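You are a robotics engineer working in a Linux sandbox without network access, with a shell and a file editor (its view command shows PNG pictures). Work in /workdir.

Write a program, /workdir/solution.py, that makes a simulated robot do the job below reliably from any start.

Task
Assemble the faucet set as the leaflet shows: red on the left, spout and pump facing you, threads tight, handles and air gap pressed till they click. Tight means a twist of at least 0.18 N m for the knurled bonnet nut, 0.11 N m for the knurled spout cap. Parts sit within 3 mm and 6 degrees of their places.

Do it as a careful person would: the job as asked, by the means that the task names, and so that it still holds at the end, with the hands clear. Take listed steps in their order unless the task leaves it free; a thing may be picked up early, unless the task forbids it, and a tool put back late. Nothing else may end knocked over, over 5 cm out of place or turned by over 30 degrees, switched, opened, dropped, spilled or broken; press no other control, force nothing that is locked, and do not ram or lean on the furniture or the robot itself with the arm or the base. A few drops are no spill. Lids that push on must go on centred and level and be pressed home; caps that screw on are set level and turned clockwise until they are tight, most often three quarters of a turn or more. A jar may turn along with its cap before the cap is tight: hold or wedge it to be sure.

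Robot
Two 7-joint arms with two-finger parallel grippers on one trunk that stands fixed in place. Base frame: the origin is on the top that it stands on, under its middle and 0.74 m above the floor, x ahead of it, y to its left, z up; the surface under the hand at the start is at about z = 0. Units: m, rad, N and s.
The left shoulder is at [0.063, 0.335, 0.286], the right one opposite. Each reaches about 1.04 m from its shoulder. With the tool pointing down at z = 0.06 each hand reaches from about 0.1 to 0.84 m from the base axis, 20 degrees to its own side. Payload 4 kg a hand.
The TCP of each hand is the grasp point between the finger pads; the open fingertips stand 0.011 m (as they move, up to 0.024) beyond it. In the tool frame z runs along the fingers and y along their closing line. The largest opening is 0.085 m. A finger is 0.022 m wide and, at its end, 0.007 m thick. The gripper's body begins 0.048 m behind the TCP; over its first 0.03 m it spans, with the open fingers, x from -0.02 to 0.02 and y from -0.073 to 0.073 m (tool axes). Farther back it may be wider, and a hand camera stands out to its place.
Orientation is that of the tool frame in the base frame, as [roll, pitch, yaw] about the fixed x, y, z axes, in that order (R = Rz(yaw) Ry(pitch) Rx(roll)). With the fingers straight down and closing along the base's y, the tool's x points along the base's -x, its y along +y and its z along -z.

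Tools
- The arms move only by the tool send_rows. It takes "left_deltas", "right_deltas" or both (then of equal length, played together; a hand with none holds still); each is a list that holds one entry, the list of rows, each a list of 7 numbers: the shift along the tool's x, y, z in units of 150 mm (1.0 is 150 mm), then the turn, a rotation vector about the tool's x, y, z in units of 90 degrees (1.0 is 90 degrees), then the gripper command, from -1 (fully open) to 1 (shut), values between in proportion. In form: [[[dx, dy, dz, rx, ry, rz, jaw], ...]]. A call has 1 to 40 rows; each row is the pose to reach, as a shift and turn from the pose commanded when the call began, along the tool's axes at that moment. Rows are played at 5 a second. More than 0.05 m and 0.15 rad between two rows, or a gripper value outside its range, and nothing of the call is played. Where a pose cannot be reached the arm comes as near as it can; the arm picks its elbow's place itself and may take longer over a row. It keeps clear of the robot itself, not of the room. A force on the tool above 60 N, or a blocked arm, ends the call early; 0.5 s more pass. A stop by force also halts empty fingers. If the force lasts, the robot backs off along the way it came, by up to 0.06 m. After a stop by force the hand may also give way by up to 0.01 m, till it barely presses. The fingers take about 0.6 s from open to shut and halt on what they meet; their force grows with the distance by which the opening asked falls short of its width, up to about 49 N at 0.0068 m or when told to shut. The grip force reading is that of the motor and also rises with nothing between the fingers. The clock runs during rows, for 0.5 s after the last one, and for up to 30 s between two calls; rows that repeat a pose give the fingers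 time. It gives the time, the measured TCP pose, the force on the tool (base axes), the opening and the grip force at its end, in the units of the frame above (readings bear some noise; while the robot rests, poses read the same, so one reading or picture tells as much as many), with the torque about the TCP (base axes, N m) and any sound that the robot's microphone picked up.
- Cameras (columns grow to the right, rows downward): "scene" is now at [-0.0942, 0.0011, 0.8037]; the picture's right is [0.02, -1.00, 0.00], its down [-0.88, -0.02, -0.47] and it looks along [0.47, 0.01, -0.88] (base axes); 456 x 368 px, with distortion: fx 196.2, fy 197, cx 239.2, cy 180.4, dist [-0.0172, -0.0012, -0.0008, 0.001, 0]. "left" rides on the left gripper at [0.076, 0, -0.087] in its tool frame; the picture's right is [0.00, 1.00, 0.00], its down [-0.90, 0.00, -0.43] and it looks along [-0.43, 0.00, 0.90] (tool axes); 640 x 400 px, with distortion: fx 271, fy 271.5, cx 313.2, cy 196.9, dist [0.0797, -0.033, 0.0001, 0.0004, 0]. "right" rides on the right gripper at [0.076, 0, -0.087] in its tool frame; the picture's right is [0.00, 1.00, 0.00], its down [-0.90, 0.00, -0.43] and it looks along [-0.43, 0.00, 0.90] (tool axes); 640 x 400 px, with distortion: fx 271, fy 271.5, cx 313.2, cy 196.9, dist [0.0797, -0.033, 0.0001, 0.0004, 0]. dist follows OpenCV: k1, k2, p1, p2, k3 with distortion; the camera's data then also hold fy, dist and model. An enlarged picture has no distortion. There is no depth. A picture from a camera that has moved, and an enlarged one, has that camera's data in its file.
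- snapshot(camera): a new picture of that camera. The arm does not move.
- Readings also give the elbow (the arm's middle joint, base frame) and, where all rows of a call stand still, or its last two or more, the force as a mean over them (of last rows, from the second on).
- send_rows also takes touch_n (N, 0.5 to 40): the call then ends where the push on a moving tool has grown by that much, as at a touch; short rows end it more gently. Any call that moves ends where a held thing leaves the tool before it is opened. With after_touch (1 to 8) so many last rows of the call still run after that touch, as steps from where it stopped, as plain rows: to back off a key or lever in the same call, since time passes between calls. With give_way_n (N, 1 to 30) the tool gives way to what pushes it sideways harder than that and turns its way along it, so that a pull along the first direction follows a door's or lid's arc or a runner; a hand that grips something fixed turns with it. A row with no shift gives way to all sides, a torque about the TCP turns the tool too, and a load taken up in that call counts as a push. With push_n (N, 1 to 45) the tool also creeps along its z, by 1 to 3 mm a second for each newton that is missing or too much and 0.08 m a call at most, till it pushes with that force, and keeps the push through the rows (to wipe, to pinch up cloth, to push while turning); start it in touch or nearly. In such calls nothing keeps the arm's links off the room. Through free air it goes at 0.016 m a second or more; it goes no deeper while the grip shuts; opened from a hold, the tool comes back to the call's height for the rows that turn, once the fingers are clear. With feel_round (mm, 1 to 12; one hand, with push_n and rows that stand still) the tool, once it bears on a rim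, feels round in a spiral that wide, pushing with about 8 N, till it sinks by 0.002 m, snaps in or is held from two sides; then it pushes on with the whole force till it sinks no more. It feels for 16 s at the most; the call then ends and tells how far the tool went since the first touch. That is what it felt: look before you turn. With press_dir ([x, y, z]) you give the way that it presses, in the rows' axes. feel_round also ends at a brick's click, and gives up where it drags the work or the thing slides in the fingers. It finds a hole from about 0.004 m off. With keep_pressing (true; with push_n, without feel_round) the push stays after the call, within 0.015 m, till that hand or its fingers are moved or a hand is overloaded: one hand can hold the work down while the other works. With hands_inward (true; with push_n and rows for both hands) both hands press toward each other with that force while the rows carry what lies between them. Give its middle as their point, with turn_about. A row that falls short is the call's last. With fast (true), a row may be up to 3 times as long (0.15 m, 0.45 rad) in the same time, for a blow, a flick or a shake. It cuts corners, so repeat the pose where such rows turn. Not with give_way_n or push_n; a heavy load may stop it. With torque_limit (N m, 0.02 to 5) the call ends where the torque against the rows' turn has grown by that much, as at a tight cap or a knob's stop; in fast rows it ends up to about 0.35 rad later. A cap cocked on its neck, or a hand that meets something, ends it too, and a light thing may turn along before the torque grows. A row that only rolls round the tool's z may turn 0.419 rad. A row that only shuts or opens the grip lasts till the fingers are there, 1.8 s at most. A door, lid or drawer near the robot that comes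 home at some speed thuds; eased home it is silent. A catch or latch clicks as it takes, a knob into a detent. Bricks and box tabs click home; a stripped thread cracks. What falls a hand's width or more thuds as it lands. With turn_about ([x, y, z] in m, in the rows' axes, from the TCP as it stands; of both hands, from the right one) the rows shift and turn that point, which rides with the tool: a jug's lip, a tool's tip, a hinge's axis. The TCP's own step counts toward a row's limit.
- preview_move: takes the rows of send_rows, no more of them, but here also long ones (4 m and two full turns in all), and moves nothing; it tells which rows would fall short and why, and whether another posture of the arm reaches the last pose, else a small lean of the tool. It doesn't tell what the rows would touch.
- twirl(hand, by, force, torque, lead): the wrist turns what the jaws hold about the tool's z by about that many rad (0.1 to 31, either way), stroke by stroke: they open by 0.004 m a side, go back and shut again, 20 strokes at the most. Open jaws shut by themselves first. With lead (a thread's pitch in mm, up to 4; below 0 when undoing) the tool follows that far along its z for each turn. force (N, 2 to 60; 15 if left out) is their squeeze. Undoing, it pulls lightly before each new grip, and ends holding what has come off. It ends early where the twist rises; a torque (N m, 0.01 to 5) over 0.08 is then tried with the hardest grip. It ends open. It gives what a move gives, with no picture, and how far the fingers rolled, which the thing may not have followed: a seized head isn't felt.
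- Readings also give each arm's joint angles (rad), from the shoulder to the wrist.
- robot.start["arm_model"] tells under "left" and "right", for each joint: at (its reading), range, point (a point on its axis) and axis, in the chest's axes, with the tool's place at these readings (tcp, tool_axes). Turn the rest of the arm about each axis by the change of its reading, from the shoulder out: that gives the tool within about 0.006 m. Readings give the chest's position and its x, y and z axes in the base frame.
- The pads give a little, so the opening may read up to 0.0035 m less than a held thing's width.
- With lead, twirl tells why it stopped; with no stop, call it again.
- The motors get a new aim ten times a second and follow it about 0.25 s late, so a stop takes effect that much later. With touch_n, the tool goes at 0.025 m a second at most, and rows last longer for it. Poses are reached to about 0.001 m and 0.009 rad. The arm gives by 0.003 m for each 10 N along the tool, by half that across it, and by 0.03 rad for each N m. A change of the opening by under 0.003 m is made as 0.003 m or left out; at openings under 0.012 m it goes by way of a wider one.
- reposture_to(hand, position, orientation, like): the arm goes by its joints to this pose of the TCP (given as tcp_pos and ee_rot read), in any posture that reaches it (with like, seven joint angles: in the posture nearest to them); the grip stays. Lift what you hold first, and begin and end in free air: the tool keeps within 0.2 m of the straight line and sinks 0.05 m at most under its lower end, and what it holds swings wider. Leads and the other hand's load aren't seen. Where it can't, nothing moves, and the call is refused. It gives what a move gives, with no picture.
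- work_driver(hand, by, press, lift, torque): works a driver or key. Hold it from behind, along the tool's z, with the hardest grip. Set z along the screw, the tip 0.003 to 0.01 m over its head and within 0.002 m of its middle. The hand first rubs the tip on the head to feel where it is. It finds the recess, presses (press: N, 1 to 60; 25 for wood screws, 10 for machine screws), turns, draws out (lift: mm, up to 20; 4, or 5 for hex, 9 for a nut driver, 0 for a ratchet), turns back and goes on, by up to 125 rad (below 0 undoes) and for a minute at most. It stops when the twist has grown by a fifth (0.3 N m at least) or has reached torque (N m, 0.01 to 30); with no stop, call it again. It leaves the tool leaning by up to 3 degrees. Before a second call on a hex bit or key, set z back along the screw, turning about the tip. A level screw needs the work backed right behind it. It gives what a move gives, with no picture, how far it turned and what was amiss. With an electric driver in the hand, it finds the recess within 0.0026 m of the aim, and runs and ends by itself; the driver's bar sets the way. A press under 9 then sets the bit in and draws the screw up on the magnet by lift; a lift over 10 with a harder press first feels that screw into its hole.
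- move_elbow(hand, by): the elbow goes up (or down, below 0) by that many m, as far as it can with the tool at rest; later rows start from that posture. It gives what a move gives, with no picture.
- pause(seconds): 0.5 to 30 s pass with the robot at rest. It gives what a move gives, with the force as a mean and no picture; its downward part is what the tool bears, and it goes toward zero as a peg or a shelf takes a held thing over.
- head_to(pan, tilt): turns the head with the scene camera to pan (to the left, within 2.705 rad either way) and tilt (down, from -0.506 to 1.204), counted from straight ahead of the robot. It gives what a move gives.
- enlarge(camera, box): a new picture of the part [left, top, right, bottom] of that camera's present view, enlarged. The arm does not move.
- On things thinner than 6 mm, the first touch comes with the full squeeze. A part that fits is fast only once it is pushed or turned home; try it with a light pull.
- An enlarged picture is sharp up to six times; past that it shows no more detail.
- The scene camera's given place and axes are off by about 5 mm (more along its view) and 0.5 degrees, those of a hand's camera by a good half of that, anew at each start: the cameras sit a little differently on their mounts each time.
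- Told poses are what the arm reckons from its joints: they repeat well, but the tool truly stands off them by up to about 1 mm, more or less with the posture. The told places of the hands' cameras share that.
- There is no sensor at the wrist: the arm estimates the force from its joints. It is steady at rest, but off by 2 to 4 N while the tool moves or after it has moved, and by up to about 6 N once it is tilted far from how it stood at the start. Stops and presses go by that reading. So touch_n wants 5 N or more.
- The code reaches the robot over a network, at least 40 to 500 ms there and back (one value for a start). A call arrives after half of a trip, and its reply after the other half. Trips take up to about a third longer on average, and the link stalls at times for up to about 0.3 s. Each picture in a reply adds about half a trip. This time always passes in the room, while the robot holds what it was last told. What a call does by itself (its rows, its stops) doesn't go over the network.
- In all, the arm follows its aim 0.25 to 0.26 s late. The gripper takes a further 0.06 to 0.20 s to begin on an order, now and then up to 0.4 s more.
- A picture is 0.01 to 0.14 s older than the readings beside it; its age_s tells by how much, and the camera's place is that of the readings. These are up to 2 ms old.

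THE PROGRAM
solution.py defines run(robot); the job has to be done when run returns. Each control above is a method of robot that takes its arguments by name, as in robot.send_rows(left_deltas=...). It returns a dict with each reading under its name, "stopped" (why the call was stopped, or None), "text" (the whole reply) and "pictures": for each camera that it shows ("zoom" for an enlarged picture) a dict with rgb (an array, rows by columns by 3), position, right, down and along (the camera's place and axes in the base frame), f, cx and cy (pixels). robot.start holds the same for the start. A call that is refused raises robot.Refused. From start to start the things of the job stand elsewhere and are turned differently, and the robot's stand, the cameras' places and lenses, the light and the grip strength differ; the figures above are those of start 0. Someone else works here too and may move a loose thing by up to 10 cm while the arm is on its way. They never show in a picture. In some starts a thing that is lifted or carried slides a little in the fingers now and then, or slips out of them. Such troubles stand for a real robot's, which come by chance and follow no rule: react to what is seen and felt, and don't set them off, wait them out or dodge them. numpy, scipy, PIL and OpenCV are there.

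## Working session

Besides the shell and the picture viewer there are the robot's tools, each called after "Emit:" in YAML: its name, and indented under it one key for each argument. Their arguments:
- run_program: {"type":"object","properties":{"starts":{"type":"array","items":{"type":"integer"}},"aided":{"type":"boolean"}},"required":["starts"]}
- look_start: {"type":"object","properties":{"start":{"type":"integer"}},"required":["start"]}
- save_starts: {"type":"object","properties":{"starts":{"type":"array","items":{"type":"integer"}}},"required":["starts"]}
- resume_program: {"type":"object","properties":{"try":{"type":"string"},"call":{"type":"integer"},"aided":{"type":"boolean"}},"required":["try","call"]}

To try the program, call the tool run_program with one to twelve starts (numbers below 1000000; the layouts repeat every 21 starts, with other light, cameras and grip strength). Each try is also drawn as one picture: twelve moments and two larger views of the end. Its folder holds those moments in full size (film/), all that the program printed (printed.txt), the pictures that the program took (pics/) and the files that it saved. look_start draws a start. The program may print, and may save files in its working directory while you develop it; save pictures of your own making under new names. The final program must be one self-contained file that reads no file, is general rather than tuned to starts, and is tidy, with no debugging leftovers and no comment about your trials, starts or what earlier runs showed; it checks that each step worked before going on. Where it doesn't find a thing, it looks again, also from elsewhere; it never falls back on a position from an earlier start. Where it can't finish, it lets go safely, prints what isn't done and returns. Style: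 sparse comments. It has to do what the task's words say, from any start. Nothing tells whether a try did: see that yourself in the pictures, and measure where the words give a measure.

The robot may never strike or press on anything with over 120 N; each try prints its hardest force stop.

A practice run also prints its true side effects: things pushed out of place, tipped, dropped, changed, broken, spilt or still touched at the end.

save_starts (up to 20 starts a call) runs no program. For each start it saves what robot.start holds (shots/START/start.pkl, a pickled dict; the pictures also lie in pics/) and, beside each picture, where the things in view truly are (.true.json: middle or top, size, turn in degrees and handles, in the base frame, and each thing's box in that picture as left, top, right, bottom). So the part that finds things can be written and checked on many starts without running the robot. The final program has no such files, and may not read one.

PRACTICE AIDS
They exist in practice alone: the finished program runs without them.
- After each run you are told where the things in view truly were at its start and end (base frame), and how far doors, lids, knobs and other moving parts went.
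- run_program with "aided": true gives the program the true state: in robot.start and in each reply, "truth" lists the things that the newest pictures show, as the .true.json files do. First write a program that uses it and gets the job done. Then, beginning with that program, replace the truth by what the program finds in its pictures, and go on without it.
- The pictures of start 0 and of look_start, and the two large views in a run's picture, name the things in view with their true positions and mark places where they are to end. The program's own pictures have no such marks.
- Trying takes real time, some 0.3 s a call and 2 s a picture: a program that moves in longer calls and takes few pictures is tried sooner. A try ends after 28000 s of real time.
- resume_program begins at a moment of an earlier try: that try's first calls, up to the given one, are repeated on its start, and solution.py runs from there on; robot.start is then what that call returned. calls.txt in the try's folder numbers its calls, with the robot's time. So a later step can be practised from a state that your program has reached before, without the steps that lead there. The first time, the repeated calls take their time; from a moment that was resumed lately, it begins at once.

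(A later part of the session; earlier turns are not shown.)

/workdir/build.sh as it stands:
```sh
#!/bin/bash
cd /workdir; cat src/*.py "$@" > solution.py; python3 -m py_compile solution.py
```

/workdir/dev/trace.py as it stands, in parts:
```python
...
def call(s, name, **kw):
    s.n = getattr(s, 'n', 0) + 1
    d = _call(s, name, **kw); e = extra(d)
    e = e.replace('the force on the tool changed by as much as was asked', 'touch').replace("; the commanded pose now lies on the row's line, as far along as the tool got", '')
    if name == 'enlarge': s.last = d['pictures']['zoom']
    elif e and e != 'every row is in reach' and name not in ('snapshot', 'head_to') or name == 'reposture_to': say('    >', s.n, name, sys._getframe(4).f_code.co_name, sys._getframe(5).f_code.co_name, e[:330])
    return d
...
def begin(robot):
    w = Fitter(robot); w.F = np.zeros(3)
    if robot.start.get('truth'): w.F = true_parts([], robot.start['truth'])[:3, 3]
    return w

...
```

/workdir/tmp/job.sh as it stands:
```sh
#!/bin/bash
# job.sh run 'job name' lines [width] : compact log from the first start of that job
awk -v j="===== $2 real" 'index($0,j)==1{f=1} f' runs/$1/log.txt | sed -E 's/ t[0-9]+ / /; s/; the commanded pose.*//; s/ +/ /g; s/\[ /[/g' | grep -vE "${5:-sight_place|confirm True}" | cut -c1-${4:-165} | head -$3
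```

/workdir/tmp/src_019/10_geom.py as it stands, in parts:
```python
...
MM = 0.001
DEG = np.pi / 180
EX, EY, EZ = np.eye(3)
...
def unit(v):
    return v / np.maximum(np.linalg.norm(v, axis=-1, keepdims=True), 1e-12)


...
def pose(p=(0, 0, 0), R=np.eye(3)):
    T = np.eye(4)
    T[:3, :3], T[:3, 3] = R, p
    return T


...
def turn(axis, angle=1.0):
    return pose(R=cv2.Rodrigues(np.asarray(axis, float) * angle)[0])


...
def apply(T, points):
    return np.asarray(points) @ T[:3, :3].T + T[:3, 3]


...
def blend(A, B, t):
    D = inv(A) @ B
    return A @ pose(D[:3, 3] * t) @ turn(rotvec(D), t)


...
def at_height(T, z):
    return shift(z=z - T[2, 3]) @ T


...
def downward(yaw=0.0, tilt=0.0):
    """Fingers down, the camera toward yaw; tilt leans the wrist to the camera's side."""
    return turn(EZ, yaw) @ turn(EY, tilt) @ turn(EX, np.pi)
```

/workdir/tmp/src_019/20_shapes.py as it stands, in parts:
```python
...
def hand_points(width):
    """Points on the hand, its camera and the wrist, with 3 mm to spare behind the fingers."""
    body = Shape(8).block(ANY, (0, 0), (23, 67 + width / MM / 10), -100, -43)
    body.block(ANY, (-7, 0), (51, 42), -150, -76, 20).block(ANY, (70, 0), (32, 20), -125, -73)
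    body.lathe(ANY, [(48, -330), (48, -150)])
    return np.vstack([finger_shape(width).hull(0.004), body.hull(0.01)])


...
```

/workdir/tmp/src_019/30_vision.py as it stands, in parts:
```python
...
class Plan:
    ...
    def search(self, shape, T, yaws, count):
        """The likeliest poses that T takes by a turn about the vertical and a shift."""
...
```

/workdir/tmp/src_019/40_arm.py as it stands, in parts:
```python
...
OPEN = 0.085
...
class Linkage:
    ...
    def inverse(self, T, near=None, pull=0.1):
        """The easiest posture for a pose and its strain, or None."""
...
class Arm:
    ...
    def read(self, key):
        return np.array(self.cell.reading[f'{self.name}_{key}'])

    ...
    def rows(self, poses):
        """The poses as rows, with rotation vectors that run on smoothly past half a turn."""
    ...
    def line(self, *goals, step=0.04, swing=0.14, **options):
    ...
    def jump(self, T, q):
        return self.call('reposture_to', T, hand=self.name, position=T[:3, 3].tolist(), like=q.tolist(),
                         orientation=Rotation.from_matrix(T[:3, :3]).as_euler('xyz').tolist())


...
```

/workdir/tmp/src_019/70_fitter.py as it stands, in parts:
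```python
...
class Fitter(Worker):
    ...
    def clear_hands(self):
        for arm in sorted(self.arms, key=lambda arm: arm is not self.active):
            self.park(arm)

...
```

```bash
cd /workdir && tmp/job.sh 019_start98 'air gap cap' 42 260; cat tmp/s3.py
```

```text
===== air gap cap real 1163
424 approach right w0 open 0 tilt 15 cost 17.5 15.9 seats False at [177.7 362. 32.3] slide [-0. -47.5 0. ]
426 reach_in miss [-0.7 -0.6 -0.6]
 > 434 reposture_to jump travel 
435 confirm False like 0.13 0.00 1.00 w-1.1 #0 / 0.13 0.00 1.00 w-1.1 #0 / 0.27 0.07 1.00 w-0.6 #0 err[5.6 -38.9 -0. ] lean 0/0
444 seek air gap cap [149.7 336.1 -0. ] err[1.7 2.1 -0.1] lean 0/0
 > 455 preview_move approach g right hand would fall short: row 18, 19 (row 18: the arm would meet the other arm; short by 0.004 m and 0.0 rad; no clear posture reaches the last pose from here; it does
 > 456 preview_move approach g right hand would fall short: row 25, 26 (row 25: the arm would meet the other arm; short by 0.005 m and 0.017 rad; no clear posture reaches the last pose from here; it do
 > 457 preview_move approach g right hand would fall short: row 22, 23 (row 22: the arm would meet the other arm; short by 0.004 m and 0.0 rad; no clear posture reaches the last pose from here; it does
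 > 458 preview_move approach g right hand would fall short: row 33, 34 (row 33: the arm would meet the other arm; short by 0.004 m and 0.0 rad; no clear posture reaches the last pose from here; it does
 > 459 preview_move approach g right hand would fall short: row 22, 23 (row 22: the arm would meet the other arm; short by 0.004 m and 0.0 rad; no clear posture reaches the last pose from here; it does
 > 462 preview_move approach g right hand would fall short: row 16, 17 (row 16: the arm would meet the other arm; short by 0.004 m and 0.0 rad; no clear posture reaches the last pose from here; it does
 > 463 preview_move approach g right hand would fall short: row 20, 21 (row 20: the arm would meet the other arm; short by 0.005 m and 0.017 rad; no clear posture reaches the last pose from here; it do
 > 464 preview_move approach g right hand would fall short: row 18, 19 (row 18: the arm would meet the other arm; short by 0.004 m and 0.017 rad; no clear posture reaches the last pose from here; it do
 > 465 preview_move approach g right hand would fall short: row 26, 27 (row 26: the arm would meet the other arm; short by 0.005 m and 0.0 rad; no clear posture reaches the last pose from here; it does
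 > 466 preview_move approach g right hand would fall short: row 24, 25 (row 24: the arm would meet the other arm; short by 0.006 m and 0.0 rad; no clear posture reaches the last pose from here; it does
 > 469 preview_move approach g right hand would fall short: row 14, 15 (row 14: the arm would meet the other arm; short by 0.005 m and 0.017 rad; no clear posture reaches the last pose from here; it do
 > 470 preview_move approach g right hand would fall short: row 15, 16 (row 15: the arm would meet the other arm; short by 0.004 m and 0.017 rad; no clear posture reaches the last pose from here; it do
 > 471 preview_move approach g right hand would fall short: row 17, 18 (row 17: the arm would meet the other arm; short by 0.005 m and 0.017 rad; no clear posture reaches the last pose from here; it do
 > 472 preview_move approach g right hand would fall short: row 30, 31 (row 30: the arm would meet the other arm; short by 0.005 m and 0.0 rad; no clear posture reaches the last pose from here; it does
 > 473 preview_move approach g right hand would fall short: row 28, 29 (row 28: the arm would meet the other arm; short by 0.005 m and 0.0 rad; no clear posture reaches the last pose from here; it does
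 > 476 preview_move approach g right hand would fall short: row 15, 16 (row 15: the arm would meet the other arm; short by 0.004 m and 0.017 rad; no clear posture reaches the last pose from here; it do
 > 477 preview_move approach g right hand would fall short: row 16, 17 (row 16: the arm would meet the other arm; short by 0.004 m and 0.017 rad; no clear posture reaches the last pose from here; it do
 > 478 preview_move approach g right hand would fall short: row 17, 18 (row 17: the arm would meet the other arm; short by 0.005 m and 0.017 rad; no clear posture reaches the last pose from here; it do
 > 479 preview_move approach g right hand would fall short: row 32, 33 (row 32: the arm would meet the other arm; short by 0.005 m and 0.0 rad; no clear posture reaches the last pose from here; it does
 > 480 preview_move approach g right hand would fall short: row 30, 31 (row 30: the arm would meet the other arm; short by 0.005 m and 0.0 rad; no clear posture reaches the last pose from here; it does
 > 483 reposture_to jump travel it found no way there; nothing moved
!!!!! 483 air gap cap the arm did not get there
===== air gap cap real 1360
 > 487 preview_move approach g right hand would fall short: row 16, 17 (row 16: the arm would meet the other arm; short by 0.004 m and 0.0 rad; no clear posture reaches the last pose from here; it does
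 > 488 preview_move approach g right hand would fall short: row 18, 19 (row 18: the arm would meet the other arm; short by 0.004 m and 0.0 rad; no clear posture reaches the last pose from here; it does
 > 489 preview_move approach g right hand would fall short: row 17, 18 (row 17: the arm would meet the other arm; short by 0.004 m and 0.0 rad; no clear posture reaches the last pose from here; it does
 > 490 preview_move approach g right hand would fall short: row 33, 34 (row 33: the arm would meet the other arm; short by 0.004 m and 0.0 rad; no clear posture reaches the last pose from here; it does
 > 491 preview_move approach g right hand would fall short: row 31, 32 (row 31: the arm would meet the other arm; short by 0.004 m and 0.0 rad; no clear posture reaches the last pose from here; it does
 > 494 preview_move approach g right hand would fall short: row 16, 17 (row 16: the arm would meet the other arm; short by 0.003 m and 0.0 rad; no clear posture reaches the last pose from here; it does
 > 495 preview_move approach g right hand would fall short: row 18, 19 (row 18: the arm would meet the other arm; short by 0.004 m and 0.0 rad; no clear posture reaches the last pose from here; it does
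 > 496 preview_move approach g right hand would fall short: row 18, 19 (row 18: the arm would meet the other arm; short by 0.003 m and 0.0 rad; no clear posture reaches the last pose from here; it does
 > 497 preview_move approach g right hand would fall short: row 33, 34 (row 33: the arm would meet the other arm; short by 0.004 m and 0.0 rad; no clear posture reaches the last pose from here; it does
 > 498 preview_move approach g right hand would fall short: row 31, 32 (row 31: the arm would meet the other arm; short by 0.004 m and 0.0 rad; no clear posture reaches the last pose from here; it does
 > 501 preview_move approach g right hand would fall short: row 17, 18 (row 17: the arm would meet the other arm; short by 0.003 m and 0.0 rad; no clear posture reaches the last pose from here; it does
 > 502 preview_move approach g right hand would fall short: row 18, 19 (row 18: the arm would meet the other arm; short by 0.004 m and 0.0 rad; no clear posture reaches the last pose from here; it does
 > 503 preview_move approach g right hand would fall short: row 18, 19 (row 18: the arm would meet the other arm; short by 0.003 m and 0.0 rad; no clear posture reaches the last pose from here; it does
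exec(open('dev/off.py').read())
# crops round the true place of the job's part
ims=[]
for a in sys.argv[1:]:
    if 'start' in a: run=a; continue
    p=vpic(run,int(a)); w=world(run,p); v=view_of(w,p)
    for t in [t for t in p['truth'] if t['name']==TN.get(p['job'],p['job'])]:
        c,z=v.project(np.array(t['centre'])); h=int((max(t['size'])*.6+.05)*v.f/z)
        ims.append(label(cv2.resize(cv2.getRectSubPix(p['rgb'][:,:,::-1].copy(),(2*h,2*h),tuple(map(float,c))),(300,300)),run[-2:]+' '+a))
sheet(ims,min(5,len(ims)))
```

```bash
cd /workdir && cat > dev/t8.py <<'EOF'
import re
def run(robot):
    w = begin(robot); w.clear_hands(); L, R = w.arms
    for arm, foot, start in ((R, L.links.shoulder, (0.3, 0.2, 0.2)), (R, np.zeros(3), (0.33, -0.05, 0.2))):
        for yaw in (0, 90, 180, -90):
            T = pose(start) @ downward(yaw * DEG)
            q = arm.links.inverse(T, arm.joints)[0]
            if q is None: continue
            arm.line(at_height(arm.aim, 0.42)); arm.jump(at_height(T, 0.4), q); arm.line(at_height(T, 0.3))
            for z, lean in ((0.03, 0), (0.17, 0), (0.03, 15), (0.17, 15), (0.03, 30), (0.17, 30)):
                u = unit((np.array(start) - foot) * [1, 1, 0])
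                Rm = turn(np.cross(EZ, u), lean * DEG) @ downward(yaw * DEG)
                ds = np.linspace(0.2, 0.02, 37)
                poses = [blend(arm.aim, pose(foot * [1, 1, 0] + u * 0.2 + EZ * z) @ Rm, t) for t in (0.33, 0.66, 1)] + [pose(foot * [1, 1, 0] + u * d + EZ * z) @ Rm for d in ds]
                text = w.cell.call('preview_move', **arm.rows(poses))['text']
                m = re.search(r'\(row (\d+): ([^;]*); short by ([\d.]+)', text)
                if not m: print(foot[1].round(2), yaw, z, lean, text[:60]); continue
                P = apply(poses[int(m[1]) - 1], hand_points(OPEN)); P = P[P[:, 2] < 0.36]; d = np.linalg.norm(P[:, :2] - foot[:2], axis=1); i = d.argmin()
                print(foot[1].round(2), yaw, z, lean, 'row', m[1], m[2][14:40], m[3], 'tcp %.0f' % (np.linalg.norm(poses[int(m[1]) - 1][:2, 3] - foot[:2]) / MM), 'nearest %.0f at z %.0f' % (d[i] / MM, P[i, 2] / MM))
EOF
./build.sh dev/truth.py dev/trace.py dev/t8.py; cat tmp/p5.py
```

```text
exec(open('dev/off.py').read())
for a in sys.argv[1:]:
    s,n=a.split(':'); run=sorted(glob.glob('runs/*_start'+s))[-1].split('/')[1] if '_' not in s else s
    f=[f for f in sorted(glob.glob(f'runs/{run}/v*_spot.pk')) if int(f.split('/v')[1][:4])<=int(n)][-1]
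    p=pickle.load(open(f,'rb')); w=world(run,p); part=named(w,p['job']); b=w.bench
    if part.pose is None: print(a,'no pose'); continue
    b.locate(part,part.pose); t=time.time(); m=b.plan(part)
    print(a,part.name,'at',apply(inv(b.pose),part.middle)/MM,'lean %.0f'%(lean_of(part.pose)/DEG),'NONE' if m.cost==np.inf else '%s w%.0f tilt %.0f cost %.1f take %.1f seats %s slide %s'%(m.arm.name,m.width/MM,180-lean_of(m.take.tool)/DEG,m.cost,m.take.cost,m.seats,m.slide/MM),'%.0fs'%(time.time()-t),getattr(b.neighbour(part),'name',None),flush=True)
```

Emit:
run_program:
  starts: [0]

```text
start 0: the program crashed; ended at 37 s after 12 calls; force stops 0; side effects: none; picture: runs/021_start0/film.png
truly, at the start (base frame, m): hot cartridge middle [0.541, 0.514, 0.032], turned 137.0 degrees; cold cartridge middle [0.184, -0.298, 0.032], turned -27.0 degrees; deck plate middle [0.13, -0.099, 0.01], turned -82.0 degrees; swivel spout middle [0.436, -0.335, 0.056], turned -90.0 degrees; soap pump collar middle [0.145, 0.205, 0.018], turned -131.0 degrees; soap pump middle [0.494, 0.234, 0.009], turned -170.0 degrees; knurled bonnet nut middle [0.257, 0.38, 0.009], turned -17.0 degrees; hot faucet handle middle [0.461, 0.232, 0.034], turned 53.0 degrees; knurled bonnet nut middle [0.477, -0.119, 0.009], turned -177.0 degrees; cold faucet handle middle [0.602, -0.223, 0.034], turned -175.0 degrees; knurled spout cap middle [0.629, -0.384, 0.012], turned 103.0 degrees; air gap cap middle [0.209, 0.309, 0.009], turned -9.0 degrees; air gap cover middle [0.336, -0.498, 0.023], turned 6.0 degrees
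truly, at the end (base frame, m): hot cartridge middle [0.541, 0.514, 0.032], turned 137.0 degrees; cold cartridge middle [0.184, -0.298, 0.032], turned -27.0 degrees; deck plate middle [0.13, -0.099, 0.01], turned -82.0 degrees; swivel spout middle [0.436, -0.335, 0.056], turned -90.0 degrees; soap pump collar middle [0.145, 0.205, 0.018], turned -131.0 degrees; soap pump middle [0.494, 0.234, 0.009], turned -170.0 degrees; knurled bonnet nut middle [0.257, 0.38, 0.009], turned -17.0 degrees; hot faucet handle middle [0.461, 0.232, 0.034], turned 53.0 degrees; knurled bonnet nut middle [0.477, -0.119, 0.009], turned -177.0 degrees; cold faucet handle middle [0.602, -0.223, 0.034], turned -175.0 degrees; knurled spout cap middle [0.629, -0.384, 0.012], turned 103.0 degrees; air gap cap middle [0.209, 0.309, 0.009], turned -9.0 degrees; leaflet middle [0.65, 0.102, 0.133], turned -84.0 degrees
Traceback (most recent call last):
  File "solution.py", line 2251, in run
    text = w.cell.call('preview_move', **arm.rows(poses))['text']
           ~~~~~~~~~~~^^^^^^^^^^^^^^^^^^^^^^^^^^^^^^^^^^^
  File "solution.py", line 2143, in call
    elif e and e != 'every row is in reach' and name not in ('snapshot', 'head_to') or name == 'reposture_to': say('    >', s.n, name, sys._getframe(4).f_code.co_name, sys._getframe(5).f_code.co_name, e[:330])
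                                                                                                                                                                        ~~~~~~~~~~~~~^^^
ValueError: call stack is not deep enough
```

```bash
cd /workdir && sed -i 's/w = begin(robot)/w = Fitter(robot)/' dev/t8.py && ./build.sh dev/t8.py
```

```text
(no output)
```

Emit:
run_program:
  starts: [0]
  aided: true

```text
start 0: the program ran to its end; ended at 124 s after 80 calls; force stops 0; side effects: none; picture: runs/022_start0/film.png
truly, at the start (base frame, m): hot cartridge middle [0.541, 0.514, 0.032], turned 137.0 degrees; cold cartridge middle [0.184, -0.298, 0.032], turned -27.0 degrees; deck plate middle [0.13, -0.099, 0.01], turned -82.0 degrees; swivel spout middle [0.436, -0.335, 0.056], turned -90.0 degrees; soap pump collar middle [0.145, 0.205, 0.018], turned -131.0 degrees; soap pump middle [0.494, 0.234, 0.009], turned -170.0 degrees; knurled bonnet nut middle [0.257, 0.38, 0.009], turned -17.0 degrees; hot faucet handle middle [0.461, 0.232, 0.034], turned 53.0 degrees; knurled bonnet nut middle [0.477, -0.119, 0.009], turned -177.0 degrees; cold faucet handle middle [0.602, -0.223, 0.034], turned -175.0 degrees; knurled spout cap middle [0.629, -0.384, 0.012], turned 103.0 degrees; air gap cap middle [0.209, 0.309, 0.009], turned -9.0 degrees; air gap cover middle [0.336, -0.498, 0.023], turned 6.0 degrees
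truly, at the end (base frame, m): hot cartridge middle [0.541, 0.514, 0.032], turned 137.0 degrees; cold cartridge middle [0.184, -0.298, 0.032], turned -27.0 degrees; deck plate middle [0.13, -0.099, 0.01], turned -82.0 degrees; swivel spout middle [0.436, -0.335, 0.056], turned -90.0 degrees; soap pump collar middle [0.145, 0.205, 0.018], turned -131.0 degrees; soap pump middle [0.494, 0.234, 0.009], turned -170.0 degrees; knurled bonnet nut middle [0.257, 0.38, 0.009], turned -17.0 degrees; hot faucet handle middle [0.461, 0.232, 0.034], turned 53.0 degrees; knurled bonnet nut middle [0.477, -0.119, 0.009], turned -177.0 degrees; cold faucet handle middle [0.602, -0.223, 0.034], turned -175.0 degrees; knurled spout cap middle [0.629, -0.384, 0.012], turned 103.0 degrees; air gap cap middle [0.209, 0.309, 0.009], turned -9.0 degrees; air gap cover middle [0.336, -0.498, 0.023], turned 6.0 degrees; leaflet middle [0.65, 0.102, 0.133], turned -84.0 degrees
 at z 284
0.33 180 0.03 15 row 25 meet the robot's body 0.007 tcp 95 nearest 36 at z 126
0.33 180 0.17 15 row 21 meet the other arm 0.004 tcp 115 nearest 49 at z 266
0.33 180 0.03 30 row 29 meet the robot's body 0.006 tcp 75 nearest 40 at z 143
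0.33 180 0.17 30 row 27 meet the other arm 0.004 tcp 85 nearest 47 at z 283
0.33 -90 0.03 0 row 21 meet the robot's body 0.005 tcp 115 nearest 41 at z 73
0.33 -90 0.17 0 row 20 meet the other arm 0.004 tcp 120 nearest 46 at z 213
0.33 -90 0.03 15 row 24 meet the robot's body 0.008 tcp 100 nearest 39 at z 70
0.33 -90 0.17 15 row 23 meet the other arm 0.007 tcp 105 nearest 43 at z 210
0.33 -90 0.03 30 row 25 meet the robot's body 0.006 tcp 95 nearest 45 at z 86
0.33 -90 0.17 30 row 25 meet the robot's body 0.006 tcp 95 nearest 45 at z 226
0.0 0 0.03 0 row 31 meet the robot's body 0.005 tcp 65 nearest 7 at z 169
0.0 0 0.17 0 row 38 meet the robot's body 0.004 tcp 30 nearest 5 at z 246
0.0 0 0.03 15 row 34 meet the robot's body 0.004 tcp 50 nearest 14 at z 122
0.0 0 0.17 15 every row is in reach
0.0 0 0.03 30 row 34 meet the robot's body 0.005 tcp 50 nearest 39 at z 128
0.0 0 0.17 30 every row is in reach
0.0 90 0.03 0 row 23 meet the robot's body 0.006 tcp 105 nearest 28 at z 73
0.0 90 0.17 0 row 32 meet the robot's body 0.007 tcp 60 nearest 1 at z 213
0.0 90 0.03 15 row 23 meet the robot's body 0.004 tcp 105 nearest 37 at z 71
0.0 90 0.17 15 row 34 meet the robot's body 0.004 tcp 50 nearest 0 at z 177
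0.0 90 0.03 30 row 25 meet the robot's body 0.008 tcp 95 nearest 40 at z 87
0.0 90 0.17 30 row 36 meet the robot's body 0.006 tcp 40 nearest 0 at z 251
0.0 180 0.03 0 row 23 meet the robot's body 0.003 tcp 105 nearest 5 at z 144
0.0 180 0.17 0 row 30 meet the robot's body 0.003 tcp 70 nearest 5 at z 243
0.0 180 0.03 15 row 30 meet the robot's body 0.004 tcp 70 nearest 5 at z 167
0.0 180 0.17 15 row 37 meet the robot's body 0.004 tcp 35 nearest 4 at z 256
0.0 180 0.03 30 row 34 meet the robot's body 0.005 tcp 50 nearest 5 at z 155
0.0 180 0.17 30 every row is in reach
0.0 -90 0.03 0 row 23 meet the robot's body 0.006 tcp 105 nearest 28 at z 84
0.0 -90 0.17 0 row 32 meet the robot's body 0.007 tcp 60 nearest 1 at z 192
0.0 -90 0.03 15 row 23 meet the robot's body 0.004 tcp 105 nearest 37 at z 71
0.0 -90 0.17 15 row 34 meet the robot's body 0.004 tcp 50 nearest 0 at z 177
0.0 -90 0.03 30 row 25 meet the robot's body 0.008 tcp 95 nearest 40 at z 87
0.0 -90 0.17 30 row 36 meet the robot's body 0.006 tcp 40 nearest 0 at z 251
```

```bash
cd /workdir && head -21 runs/022_start0/printed.txt; python3 - <<'EOF'
exec(open('dev/off.py').read())
run='019_start98'
f=[f for f in sorted(glob.glob(f'runs/{run}/v*.pk')) if 440<int(f.split('/v')[1][:4])<=456]
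print(f)
EOF
timeout 300 python3 tmp/p5.py 019_start98:424 019_start98:456
```

```text
0.33 0 0.03 0 row 23 meet the other arm 0.004 tcp 105 nearest 41 at z 169
0.33 0 0.17 0 row 21 meet the other arm 0.004 tcp 115 nearest 51 at z 309
0.33 0 0.03 15 row 28 meet the robot's body 0.006 tcp 80 nearest 39 at z 124
0.33 0 0.17 15 row 27 meet the other arm 0.007 tcp 85 nearest 44 at z 264
0.33 0 0.03 30 row 29 meet the robot's body 0.006 tcp 75 nearest 54 at z 36
0.33 0 0.17 30 row 29 meet the robot's body 0.006 tcp 75 nearest 54 at z 176
0.33 90 0.03 0 row 21 meet the robot's body 0.005 tcp 115 nearest 41 at z 119
0.33 90 0.17 0 row 20 meet the other arm 0.005 tcp 120 nearest 46 at z 259
0.33 90 0.03 15 row 24 meet the robot's body 0.008 tcp 100 nearest 39 at z 70
0.33 90 0.17 15 row 23 meet the other arm 0.007 tcp 105 nearest 43 at z 210
0.33 90 0.03 30 row 25 meet the robot's body 0.006 tcp 95 nearest 45 at z 86
0.33 90 0.17 30 row 25 meet the robot's body 0.006 tcp 95 nearest 45 at z 226
0.33 180 0.03 0 row 17 meet the robot's body 0.004 tcp 135 nearest 47 at z 144
0.33 180 0.17 0 row 16 meet the other arm 0.007 tcp 140 nearest 51 at z 284
0.33 180 0.03 15 row 25 meet the robot's body 0.007 tcp 95 nearest 36 at z 126
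0.33 180 0.17 15 row 21 meet the other arm 0.004 tcp 115 nearest 49 at z 266
0.33 180 0.03 30 row 29 meet the robot's body 0.006 tcp 75 nearest 40 at z 143
0.33 180 0.17 30 row 27 meet the other arm 0.004 tcp 85 nearest 47 at z 283
0.33 -90 0.03 0 row 21 meet the robot's body 0.005 tcp 115 nearest 41 at z 73
0.33 -90 0.17 0 row 20 meet the other arm 0.004 tcp 120 nearest 46 at z 213
0.33 -90 0.03 15 row 24 meet the robot's body 0.008 tcp 100 nearest 39 at z 70
['runs/019_start98/v0443_revisits.pk', 'runs/019_start98/v0444_revisits.pk', 'runs/019_start98/v0448_confirm.pk', 'runs/019_start98/v0449_spot.pk']
019_start98:424 air gap cap at [-161.26  136.88    9.43] lean 0 right w0 tilt 15 cost 16.7 take 16.2 seats False slide [ -0.  -47.5   0. ] 6s None
019_start98:456 air gap cap at [-167.67  133.51    9.73] lean 0 left w0 tilt 45 cost -3.1 take 1.5 seats False slide [ 39.77 -39.77   0.  ] 4s None
```

```bash
cd /workdir && cat tmp/v11.py; ./build.sh; python3 tmp/v11.py 019_start98 449; grep -l "" runs/01[0-9]_start{14,35,56,77}/log.txt 2>/dev/null | while read f; do echo $f; awk '/^===== air gap cap/{f=1} /^===== pump collar/{f=0} f' $f | grep -E "approach|!!!!" | grep -v preview | cut -c1-170 | head -6; done
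```

```text
exec(open('tmp/v9.py').read().split("if __name__")[0])
ims=[]
for run,n in zip(sys.argv[1::2],sys.argv[2::2]):
    run='014_start'+run if len(run)<4 else run
    f=[f for f in sorted(glob.glob(f'runs/{run}/v*_spot.pk')) if int(f.split('/v')[1][:4])<=int(n)][-1]
    p=pic(f); w=world(run,p); part=named(w,p['job'])
    print(run,f,part.pose is not None and apply(inv(w.bench.pose),part.middle)/MM)
    a=cv2.resize(hm(w,part.middle,100),(280,280),interpolation=0); b=cv2.resize(p['rgb'][:,:,::-1],(448,280),interpolation=cv2.INTER_AREA)
    ims.append(label(np.hstack([a,b]),run[-7:]+' '+n))
sheet(ims,2)
019_start98 runs/019_start98/v0449_spot.pk [-167.67  133.51    9.73]
runs/012_start35/log.txt
runs/013_start35/log.txt
runs/016_start77/log.txt
581 t1032 approach left w35 open 49 tilt 60 cost 12.5 3.6 seats True at [157.6 356.4  23.9] slide [0. 0. 0.]
    > 588 send_rows play line left hand out of reach, approached as far as the arm can: row 10 (row 10: the arm would meet the robot's body; short by 0.026 m and 0.0 rad)
    > 592 send_rows play line left hand out of reach, approached as far as the arm can: row 1 (row 1: the arm would meet the robot's body; short by 0.015 m and 0.0 rad)
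    > 596 send_rows play line left hand out of reach, approached as far as the arm can: row 1 (row 1: the arm would meet the robot's body; short by 0.031 m and 0.0 rad)
    > 600 send_rows play line left hand out of reach, approached as far as the arm can: row 1 (row 1: the arm would meet the robot's body; short by 0.031 m and 0.0 rad)
    > 604 send_rows play line left hand out of reach, approached as far as the arm can: row 1 (row 1: the arm would meet the robot's body; short by 0.031 m and 0.0 rad)
```

View /workdir/tmp/a.png

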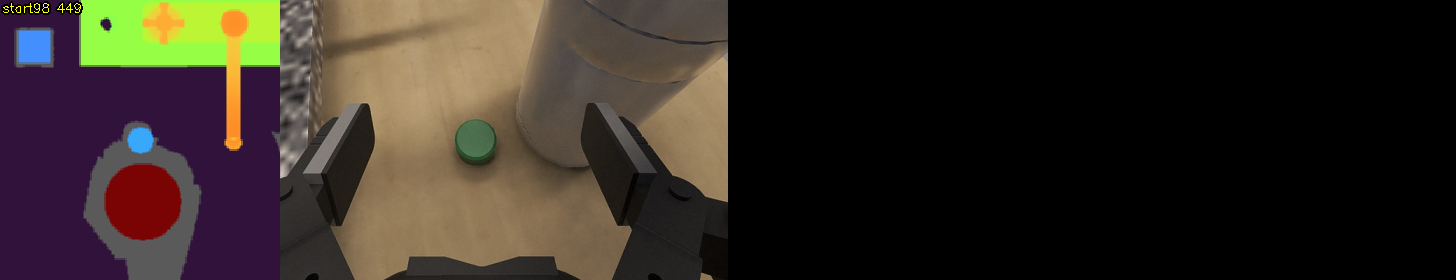

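```bash
cd /workdir && sed -n '/^@dataclasses.dataclass/,/^class Plan/p' src/30_vision.py | head -90; for f in runs/019_*/log.txt; do awk '/^===== /{j=$2" "$3} /inspect True/{ for(i=1;i<=NF;i++) if($i ~ /^w-?[0-9]/) w=$i; print j, w}' $f; done | sed 's/ real//; s/^hot //; s/^cold //' | awk '{k=$1; if(NF>2)k=$1" "$2; a[k]=a[k]" "substr($NF,2)} END{for(k in a) print k":"a[k]}'
```

```text
deck plate: 8.4 10.4 7.9 8.7 7.3 7.3 7.3 6.9 11.9 8.9 9.3 8.9
soap pump: 4.9 8.8 8.7 8.6 9.3 8.4 10.1 8.4 7.8 8.2 5.4 3.7 7.8 8.6 9.9 4.7 8.9 8.2 7.9 7.1 7.3 7.5 8.9 7.9 8.0 8.0 0.8 8.5 8.1 8.8 7.9 8.7 7.9 8.9 7.9 9.0 4.5 9.7 9.0 9.7 9.1 9.9 8.9 9.7 9.3 9.7 7.3 8.6 9.9 9.6 0.7 5.9 4.0 5.9 7.1 7.9 7.1 8.0 7.3 7.8 7.2 7.8
cartridge: 9.1 8.2 8.4 8.3 9.0 7.9 8.4 7.6 7.8 7.0 8.1 7.8 8.3 8.2 8.1 8.3 8.0 8.6 8.4 7.3 7.3 7.8 8.7 7.6
pump collar: 10.3 10.3 10.9 9.1 9.2 8.5 10.0 9.4 10.3 7.6 10.0
spout: 8.8 8.8 9.4 9.0 8.3 8.0 8.9 7.9 8.4 8.9 8.0 9.3
spout cap: 7.4 7.7 5.8 4.2 4.3 8.7 9.1 4.2 3.6 3.8 3.2 7.2
handle: 9.7 10.5 10.7 10.5 10.1 9.8 10.3 10.3 11.5 9.2 10.2 9.7 10.5 9.9 10.2 9.6 10.5 10.1 11.4 10.2 10.3 10.0 11.8 10.8
air gap: 7.8 9.9 7.8 8.1 9.5 10.2 8.3 10.1 8.7 8.9 8.8 9.8 8.5 9.9 8.6 8.7 9.7 9.2 7.8 10.2 8.7 9.2
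bonnet: 7.4 8.4 7.3 8.0 7.7 7.8 7.0 8.7 7.9 8.0 7.6 7.3 8.0 7.1 7.9 7.3 7.8 7.7 7.9 8.1 7.8 7.2 7.9 7.2
```

```bash
cd /workdir && cat src/30_vision.py; cat tmp/e1.py | head -20
```

```text
# ---------------------------------------------------------------- vision

def ramp(x, zero, one):
    return np.clip((x - zero) / (one - zero), 0, 1)


def tones(rgb):
    """Lightness, warmth and greenness, on a log scale."""
    r, g, b = cv2.split(np.log(cv2.GaussianBlur(rgb.astype(np.float32), (0, 0), 0.9) + 6))
    return np.dstack([(r + g + b) / 3, r - b, g - (r + b) / 2])


def eye_of(picture):
    return pose(picture['position'], np.column_stack([picture[k] for k in ('right', 'down', 'along')]))


def bench_tone(picture):
    """The warmth and greenness of the bench: the commonest among the warmer pixels."""
    tone = tones(picture['rgb'])[::3, ::3, 1:].reshape(-1, 2)
    tone = tone[tone[:, 0] > np.percentile(tone[:, 0], 90) - 0.2]
    return np.median(tone, axis=0)


def sample(image, uv):
    return cv2.remap(image, uv.astype(np.float32), None, cv2.INTER_LINEAR, borderMode=cv2.BORDER_REPLICATE)


class View:
    """An undistorted picture with its camera's pose."""

    def __init__(self, picture, eye, wood):
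        self.eye, self.f, self.centre = eye, picture['f'], np.array([picture['cx'], picture['cy']])
        self.tones = tones(picture['rgb'])
        self.size = np.array(self.tones.shape[1::-1])
        tone = self.tones[..., 1:] - wood
        bench = (np.abs(tone) < (0.15, 0.035)).all(2)
        if bench.mean() > 0.15:
            tone -= np.median(tone[bench], axis=0)
        warm, green = tone[..., 0], tone[..., 1]
        self.colours = {GREEN: ramp(green, 0.1, 0.25) * ramp(warm, 0.0, -0.2), BLUE: ramp(warm, -0.46, -0.68),
                        RED: ramp(green, -0.12, -0.25) * ramp(warm, -0.1, 0.1),
                        BRASS: ramp(warm + 3 * green, 0.28, 0.5) * ramp(warm, 0.0, 0.15)}
        vivid = np.max(list(self.colours.values()), axis=0)
        self.colours[GREY] = ramp(warm + 1.5 * green, -0.12, -0.26) * (1 - vivid)
        self.colours[WOOD] = 1 - np.maximum(vivid, self.colours[GREY])
        # Glare washes brass out to the hue of the bench, but leaves it lighter.
        around = ndimage.median_filter(self.tones[::16, ::16, 0], 13, mode='reflect')
        glare = ramp(self.tones[..., 0] - cv2.resize(around, tuple(self.size)), 0.14, 0.26)
        self.colours[BRASS] = np.maximum(self.colours[BRASS], glare * ramp(warm + 3 * green, -0.05, 0.1))
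        self.front = self.robot = self.depths([])

    def project(self, points):
        p = apply(inv(self.eye), points)
        z = np.maximum(p[..., 2], 0.01)
        return self.centre + self.f * p[..., :2] / z[..., None], z

    def keep_new(self, earlier):
        """Takes all that an earlier view from the same place shows alike for bare bench."""
        uv = np.stack(np.meshgrid(*map(np.arange, self.size)), -1)
        rays = np.dstack([(uv - self.centre) / self.f, np.ones(uv.shape[:2])]) @ self.eye[:3, :3].T
        uv = earlier.project(self.eye[:3, 3] + rays * self.eye[2, 3] / np.maximum(-rays[..., 2:], 0.1))[0]
        now, then = (tone - cv2.GaussianBlur(tone, (0, 0), 5) * np.float32([1, 0, 0])
                     for tone in (self.tones, sample(earlier.tones, uv)))
        now, around = now - np.median(now - then, axis=(0, 1)), np.ones((5, 5), np.uint8)
        excess = (np.maximum(now - cv2.dilate(then, around), cv2.erode(then, around) - now) * [1, 1, 2]).max(2)
        new = cv2.morphologyEx(ramp(excess, 0.04, 0.09), cv2.MORPH_CLOSE, np.ones((15, 15), np.uint8))
        self.colours = {k: (colour * new + (k == WOOD) * (1 - new)).astype(np.float32) for k, colour in self.colours.items()}

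    def footprint(self):
        """The middle and half size of a box round what it shows of the bench."""
        corners = (np.array([(0, 0), (1, 0), (0, 1), (1, 1)]) * self.size - self.centre) / self.f
        rays = unit(np.column_stack([corners, np.ones(4)])) @ self.eye[:3, :3].T
        ends = rays[:, :2] * self.eye[2, 3] / np.maximum(-rays[:, 2:], 0.6)
        ends = np.vstack([ends, 0.7 * ends]) + self.eye[:2, 3]
        return (ends.min(0) + ends.max(0)) / 2, np.ptp(ends, axis=0) / 2

    def pixels(self, points):
        """Rows and columns of the points, their depths, and which are in the picture."""
        uv, z = self.project(points)
        at = np.clip(np.round(uv), 0, self.size - 1).astype(int)
        return (at[..., 1], at[..., 0]), z, ((uv > 1) & (uv < self.size - 2)).all(-1) & (z > 0.02)

    def depths(self, things):
        """The depth picture of some shapes at their poses."""
        front = np.full(self.size[::-1], 9, np.float32)
        for shape, T in things:
            if not self.pixels(apply(T, shape.hull(0.01)))[2].any():
                continue
            (v, u), z, inside = self.pixels(apply(T, shape.skin[:, :3]))
            if inside.any():
                layer = np.full_like(front, 9)
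                np.minimum.at(layer, (v[inside], u[inside]), z[inside].astype(np.float32))
                k = 2 * int(0.6 * shape.step * MM * self.f / np.percentile(z[inside], 10) + 0.7) + 1
                front = np.minimum(front, cv2.erode(layer, np.ones((k, k), np.uint8)))
        return front

    def sees(self, points, front, slack=0.002):
        at, z, inside = self.pixels(points)
        return inside & (z < front[at] + slack)

    def edges(self, shape, T, front):
        """The shape's visible edge points, with their normals in the picture."""
        eye = apply(inv(T), self.eye[:3, 3])
        skin, fold = shape.skin, shape.creases
        ray = skin[:, :3] - eye
        rim = np.abs((skin[:, 3:6] * ray).sum(1)) < np.abs((skin[:, 6:9] * ray).sum(1))
        fold = fold[np.minimum(*[(fold[:, i:i + 3] * (fold[:, :3] - eye)).sum(1) for i in (3, 6)]) < 0]
        points = apply(T, np.vstack([skin[rim, :3], fold[:, :3]]))
        out = unit(np.vstack([skin[rim, 3:6], fold[:, 3:6] + fold[:, 6:9]])) @ T[:3, :3].T
        along = unit(np.vstack([np.cross(skin[rim, 3:6], skin[rim, 6:9]), np.cross(fold[:, 3:6], fold[:, 6:9])]))
        lift = shape.step * MM + 1.5 * np.linalg.norm(eye) / self.f
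        seen = self.sees(points + out * lift, front) & self.sees(points, self.front)
        points, along = points[seen], along[seen] @ T[:3, :3].T
        uv = self.project(points)[0]
        normals = unit(self.project(points + along * 1e-4)[0] - uv)[:, ::-1] * [1, -1]
        cell = max(2.0, 1.2 * MM * self.f / np.linalg.norm(eye))
        keep = np.unique(np.round(uv / cell) @ [1, 4096], return_index=True)[1]
        keep = keep[::len(keep) // 600 + 1]
        return points[keep], normals[keep]

    def profiles(self, points, normals, half):
        """How much of an edge there is along each normal, every half pixel."""
        line = self.project(points)[0][:, None] + np.arange(-half - 2, half + 2.1, 0.5)[:, None] * normals[:, None]
        side = normals[:, None, ::-1] * [1, -1]
        tone = sum(sample(self.tones, line + k * side) for k in (-1.5, 0, 1.5)) / 3
        slope = np.linalg.norm((tone[:, 2:] - tone[:, :-2]) * [1, 1, 2], axis=2)[:, 3:-3]
        return slope / (slope + 0.02 + np.median(slope, axis=1, keepdims=True))

    def pulls(self, points, normals):
        """How a shift of each point moves it along its normal, in pixels for a metre."""
        uv, z = self.project(points)
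        local = np.column_stack([normals, -(normals * (uv - self.centre)).sum(1) / self.f])
        return (local * self.f / z[:, None]) @ self.eye[:3, :3].T


def levers(points, pulls, frame):
    return np.hstack([pulls @ frame[:3, :3], np.cross(points - frame[:3, 3], pulls) @ frame[:3, :3]])


def twist(values):
    return pose(values[:3]) @ turn(values[3:6])


def consensus(profiles, slopes, mean):
    """The step, in units of its spread, that puts the most points on edges."""
    rng, middle = np.random.default_rng(0), profiles.shape[1] // 2
    rows, step, spread = np.arange(len(profiles)), np.zeros_like(mean), np.eye(len(mean))
    for _ in range(6):
        tries = rng.multivariate_normal(step, spread, 500)
        moves = 2 * tries @ slopes.T
        soft = ndimage.maximum_filter1d(profiles ** 2, 2 * int(0.25 * np.median(moves.std(0))) + 1, axis=1)
        at = np.clip(np.round(moves).astype(int) + middle, 0, 2 * middle)
        merit = soft[rows, at].mean(1) - 0.002 * ((tries - mean) ** 2).sum(1)
        best = tries[np.argsort(-merit)[:30]]
        step, spread = best.mean(0), np.cov(best.T) + 0.1 * spread
    return step


def nearest_edges(profiles, expected):
    """The offset and strength of the edge nearest to each expected offset, in pixels."""
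    left, mid, right = profiles[:, :-2], profiles[:, 1:-1], profiles[:, 2:]
    offsets = (np.arange(mid.shape[1]) - mid.shape[1] // 2 + (right - left) / (4 * mid - 2 * left - 2 * right + 1e-6)) / 2
    peak = (mid >= left) & (mid > right) & (mid > 0.25)
    best = np.argmin(np.where(peak, np.abs(offsets - expected[:, None]) / (mid + 0.01), np.inf), axis=1)
    rows = np.arange(len(best))
    return np.where(peak, offsets, 99)[rows, best], mid[rows, best]


def polish(profiles, slopes, mean, slack):
    step = np.zeros_like(mean)
    for factor in (3, 2.5, 2, 2, 1.5, 1.5, 1, 1, 1, 1):
        expected = slopes @ step
        offsets, strength = nearest_edges(profiles, expected)
        weights = 0.3 * (strength / slack / (1 + ((offsets - expected) / (factor * slack)) ** 2)) ** 2
        step = np.linalg.solve(slopes.T @ (slopes * weights[:, None]) + np.eye(len(step)),
                               slopes.T @ (weights * offsets) + mean)
    return step


def align(view, observe, spread, rounds=(1, 0.4, 0, 0)):
    """Finds the values for which the edges that observe(values) gives lie on the picture's edges."""
    values = np.zeros(len(spread))
    for share in rounds:
        points, normals, slopes = observe(values)
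        if len(points) < 10:
            break
        slopes = slopes * spread * (share or 1)
        if share:
            half = int(np.clip(2.5 * np.median(np.linalg.norm(slopes, axis=1)), 6, 60))
            values += consensus(view.profiles(points, normals, half), slopes, -values / spread / share) * spread * share
        else:
            slack = 0.6 + 0.08 * MM * view.f / view.project(points)[1]
            values += polish(view.profiles(points, normals, 8), slopes, -values / spread, slack) * spread
        values = np.clip(values, -3 * spread, 3 * spread)
    return values


def spreads(*values):
    """Spreads along and about x, y and z, from millimetres and degrees."""
    return np.array(values, float) * np.repeat([MM, DEG], 3)


def fit(view, things, spread, frame, **options):
    """The small motion that makes the things fit the picture; its spread is in the frame's axes."""
    def motion(values):
        return frame @ twist(values) @ inv(frame)

    def observe(values):
        moved = [(shape, motion(values) @ T) for shape, T in things]
        front = view.depths(moved)
        points, normals = map(np.vstack, zip(*[view.edges(shape, T, front) for shape, T in moved]))
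        return points, normals, levers(points, view.pulls(points, normals), frame @ pose(values[:3]))

    return motion(align(view, observe, spread, **options))


def evidence(view, things, play=0.3):
    """Which of the things' edge points the picture shows, give or take so many mm, and how strongly."""
    front = view.depths(things)
    points, normals = map(np.vstack, zip(*[view.edges(shape, T, front) for shape, T in things]))
    if len(points) < 10:
        return np.zeros((2, 1))
    offsets, strength = nearest_edges(view.profiles(points, normals, 8), np.zeros(len(points)))
    slack = 0.8 + play * MM * view.f / view.project(points)[1]
    return ramp(strength, 0.2, 0.45) * ramp(np.abs(offsets), 1.6 * slack, 0.8 * slack), strength


def agreement(view, things, play=0.3):
    return evidence(view, things, play)[0].mean()


def colouring(view, shape, T):
    """How well the colours bear the shape out at T, and how much of it is in sight."""
    skin = shape.skin[::len(shape.skin) // 2500 + 1]
    points, normals = apply(T, skin[:, :3]), skin[:, 3:6] @ T[:3, :3].T
    ray = unit(points - view.eye[:3, 3])
    facing = -(normals * ray).sum(1)
    at, z, inside = view.pixels(points)
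    bare = (facing > 0.1) & (~inside | (z < view.depths([(shape, T)])[at] + 0.004))
    seen = bare & inside & (z < view.front[at] + 0.002)
    if not seen.any():
        return 0.0, 0.0
    mirrors_sky = (ray + 2 * facing[:, None] * normals)[:, 2] > 0.45
    finish = np.where((skin[:, 9] == CHROME) & mirrors_sky, GREY, skin[:, 9])
    shares = [np.average(colour[at][here], weights=facing[here]) for k, colour in view.colours.items()
              if (here := seen & (finish == k)).sum() > 6]
    return np.prod(shares) ** (1 / len(shares)) if shares else 0.7, facing[seen].sum() / facing[bare].sum()


def gloss(view, shape, T):
    """How much the shape's dome looks like a mirror ball under a light from above."""
    points = apply(T, shape.dome)
    normals, ray = unit(points - T[:3, 3]), unit(points - view.eye[:3, 3])
    facing = -(normals * ray).sum(1)
    seen = (facing > 0.3) & view.sees(points, view.front)
    lightness = view.tones[view.pixels(points[seen])[0]][:, 0]
    if seen.sum() < 30 or lightness.std() < 0.1:
        return 0.0
    lights = unit(EZ + np.vstack([0 * EZ] + [slant * circle(1, 0.7) for slant in (0.3, 0.6, 1)]))
    mirrored = (ray + 2 * facing[:, None] * normals)[seen]
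    return ramp(np.corrcoef(lightness, np.exp(3 * lights @ mirrored.T))[0, 1:].max(), 0.55, 0.8)


class Match:
    """How well the view bears out a shape at a pose; its weight also counts how much of the view that explains."""

    def __init__(self, view, shape, T, trial):
        hits, strength = evidence(view, [(shape, T)])
        self.pose, self.trial, self.edge = T, trial, hits.mean()
        self.colour, self.share = colouring(view, shape, T)
        self.merit = self.edge * ramp(self.colour, -0.5, 0.5)
        self.weight = (np.mean(hits * strength) - 0.2) * np.sqrt(len(hits)) * ramp(self.colour, -0.5, 0.5)
        self.likeness, self.brass = self.edge, BRASS in shape.skin[:, 9]
        if shape.dome is not None and T[2, 2] > 0.9:
            shine = gloss(view, shape, T)
            self.likeness, self.weight = 0.4 * self.edge + 0.6 * shine, self.weight + 4 * shine

    def plausible(self, edge=0.45):
        """The colour of brass says little, so its edges have to say more."""
        return self.edge > max(edge, 0.65 * self.brass) and self.colour > 0.25 and self.share > 0.08


def match(view, shape, trials, frame=None, favour=0.1, **options):
    """The best fit of a shape from trials of (pose, spread); the others have to beat the first by favour."""
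    found = []
    for i, (start, spread) in enumerate(trials):
        centre = pose(apply(start, shape.hull().mean(0))) if frame is None else frame
        found.append(Match(view, shape, fit(view, [(shape, start)], spread, centre, **options) @ start, i))
        if found[-1].merit > (0.88 if i else 0.97 - favour):
            break
    return max(found, key=lambda seen: seen.merit + favour * (seen.trial == 0))


PLAN_CELL = 0.002


def stencil(shape, T):
    """Groups of points, as seen from above, that should and should not show a colour."""
    points, up = apply(T, shape.skin[:, :3]), shape.skin[:, 3:6] @ T[2, :3]
    order = np.argsort(-points[:, 2])
    cells = np.round(points[order, :2] / PLAN_CELL).astype(int)
    corner = cells.min(0) - 6
    free = np.ones(cells.max(0) - corner + 7, bool)
    free[tuple((cells - corner).T)] = False
    top = order[np.unique(cells @ [1, 4096], return_index=True)[1]]
    top = top[(up[top] > 0.8) | (shape.skin[top, 9] != CHROME)]
    points, finish = points[top], np.where(shape.skin[top, 9] == CHROME, GREY, shape.skin[top, 9]).astype(int)
    away = ndimage.distance_transform_edt(free)
    ring = (np.argwhere((away > 1.9) & (away < 4)) + corner) * PLAN_CELL
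    ring = np.column_stack([ring, points[cKDTree(points[:, :2]).query(ring)[1], 2]])
    rng = np.random.default_rng(0)
    groups = [(k, True, points[finish == k]) for k in np.unique(finish) if k != ANY and (finish == k).sum() > 5]
    groups.append((np.bincount(finish)[:ANY].argmax(), False, ring))
    return [(k, wanted, rng.permutation(p)[:int(np.clip(len(p) / 6, 20, 70))]) for k, wanted, p in groups]


class Plan:
    """The colours of a view, laid out on the bench for any height."""

    def __init__(self, view, middle, half):
        self.view, self.layers, self.pad = view, {}, 120
        self.count = (2 * np.array(half) / PLAN_CELL).astype(int)
        self.corner = np.array(middle[:2]) - half
        axes = [c + PLAN_CELL * np.arange(-self.pad, n + self.pad) for c, n in zip(self.corner, self.count)]
        self.grid = np.stack(np.meshgrid(*axes, 0, indexing='ij'), -1)[:, :, 0].astype(np.float32)

    def layer(self, finish, level):
        if level not in self.layers:
            at, z, inside = self.view.pixels(self.grid + EZ * level * 0.008)
            self.layers[level] = at, inside & (z < self.view.front[at] + 0.012)
        if (finish, level) not in self.layers:
            at, seen = self.layers[level]
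            self.layers[finish, level] = np.where(seen, self.view.colours[finish][at], np.float32(0.25))
        return self.layers[finish, level]

    def search(self, shape, T, yaws, count):
        """The likeliest poses that T takes by a turn about the vertical and a shift."""
        groups, best, which = stencil(shape, T), np.zeros(self.count), np.zeros(self.count)
        for yaw in yaws:
            score = np.ones(self.count, np.float32)
            for finish, wanted, points in groups:
                total = np.zeros(self.count, np.float32)
                cells = np.round(apply(turn(EZ, yaw), points) / (PLAN_CELL, PLAN_CELL, 0.008)).astype(int)
                for i, j, level in cells + (self.pad, self.pad, 0):
                    total += self.layer(finish, level)[i:i + self.count[0], j:j + self.count[1]]
                total /= len(points)
                score *= total ** (1 / (len(groups) - 1)) if wanted else np.maximum(1 - total, 0)
            which[score > best] = yaw
            best = np.maximum(best, score)
        peaks = np.argwhere((best == ndimage.maximum_filter(best, 11)) & (best > 0.3))
        peaks = peaks[np.argsort(-best[tuple(peaks.T)])][:count]
        return [(best[i, j], shift(*self.corner + (i * PLAN_CELL, j * PLAN_CELL)) @ turn(EZ, which[i, j]) @ T)
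                for i, j in peaks]


import re
def sub(f,a,b,n=1):
    s=open('src/'+f).read(); assert s.count(a)>=1,(f,a); assert n!=1 or s.count(a)==1,(f,a,s.count(a)); open('src/'+f,'w').write(s.replace(a,b))

def between(f,a,b,new):
    s=open('src/'+f).read(); i=s.index(a); j=s.index(b,i); open('src/'+f,'w').write(s[:i]+new+s[j:])
```

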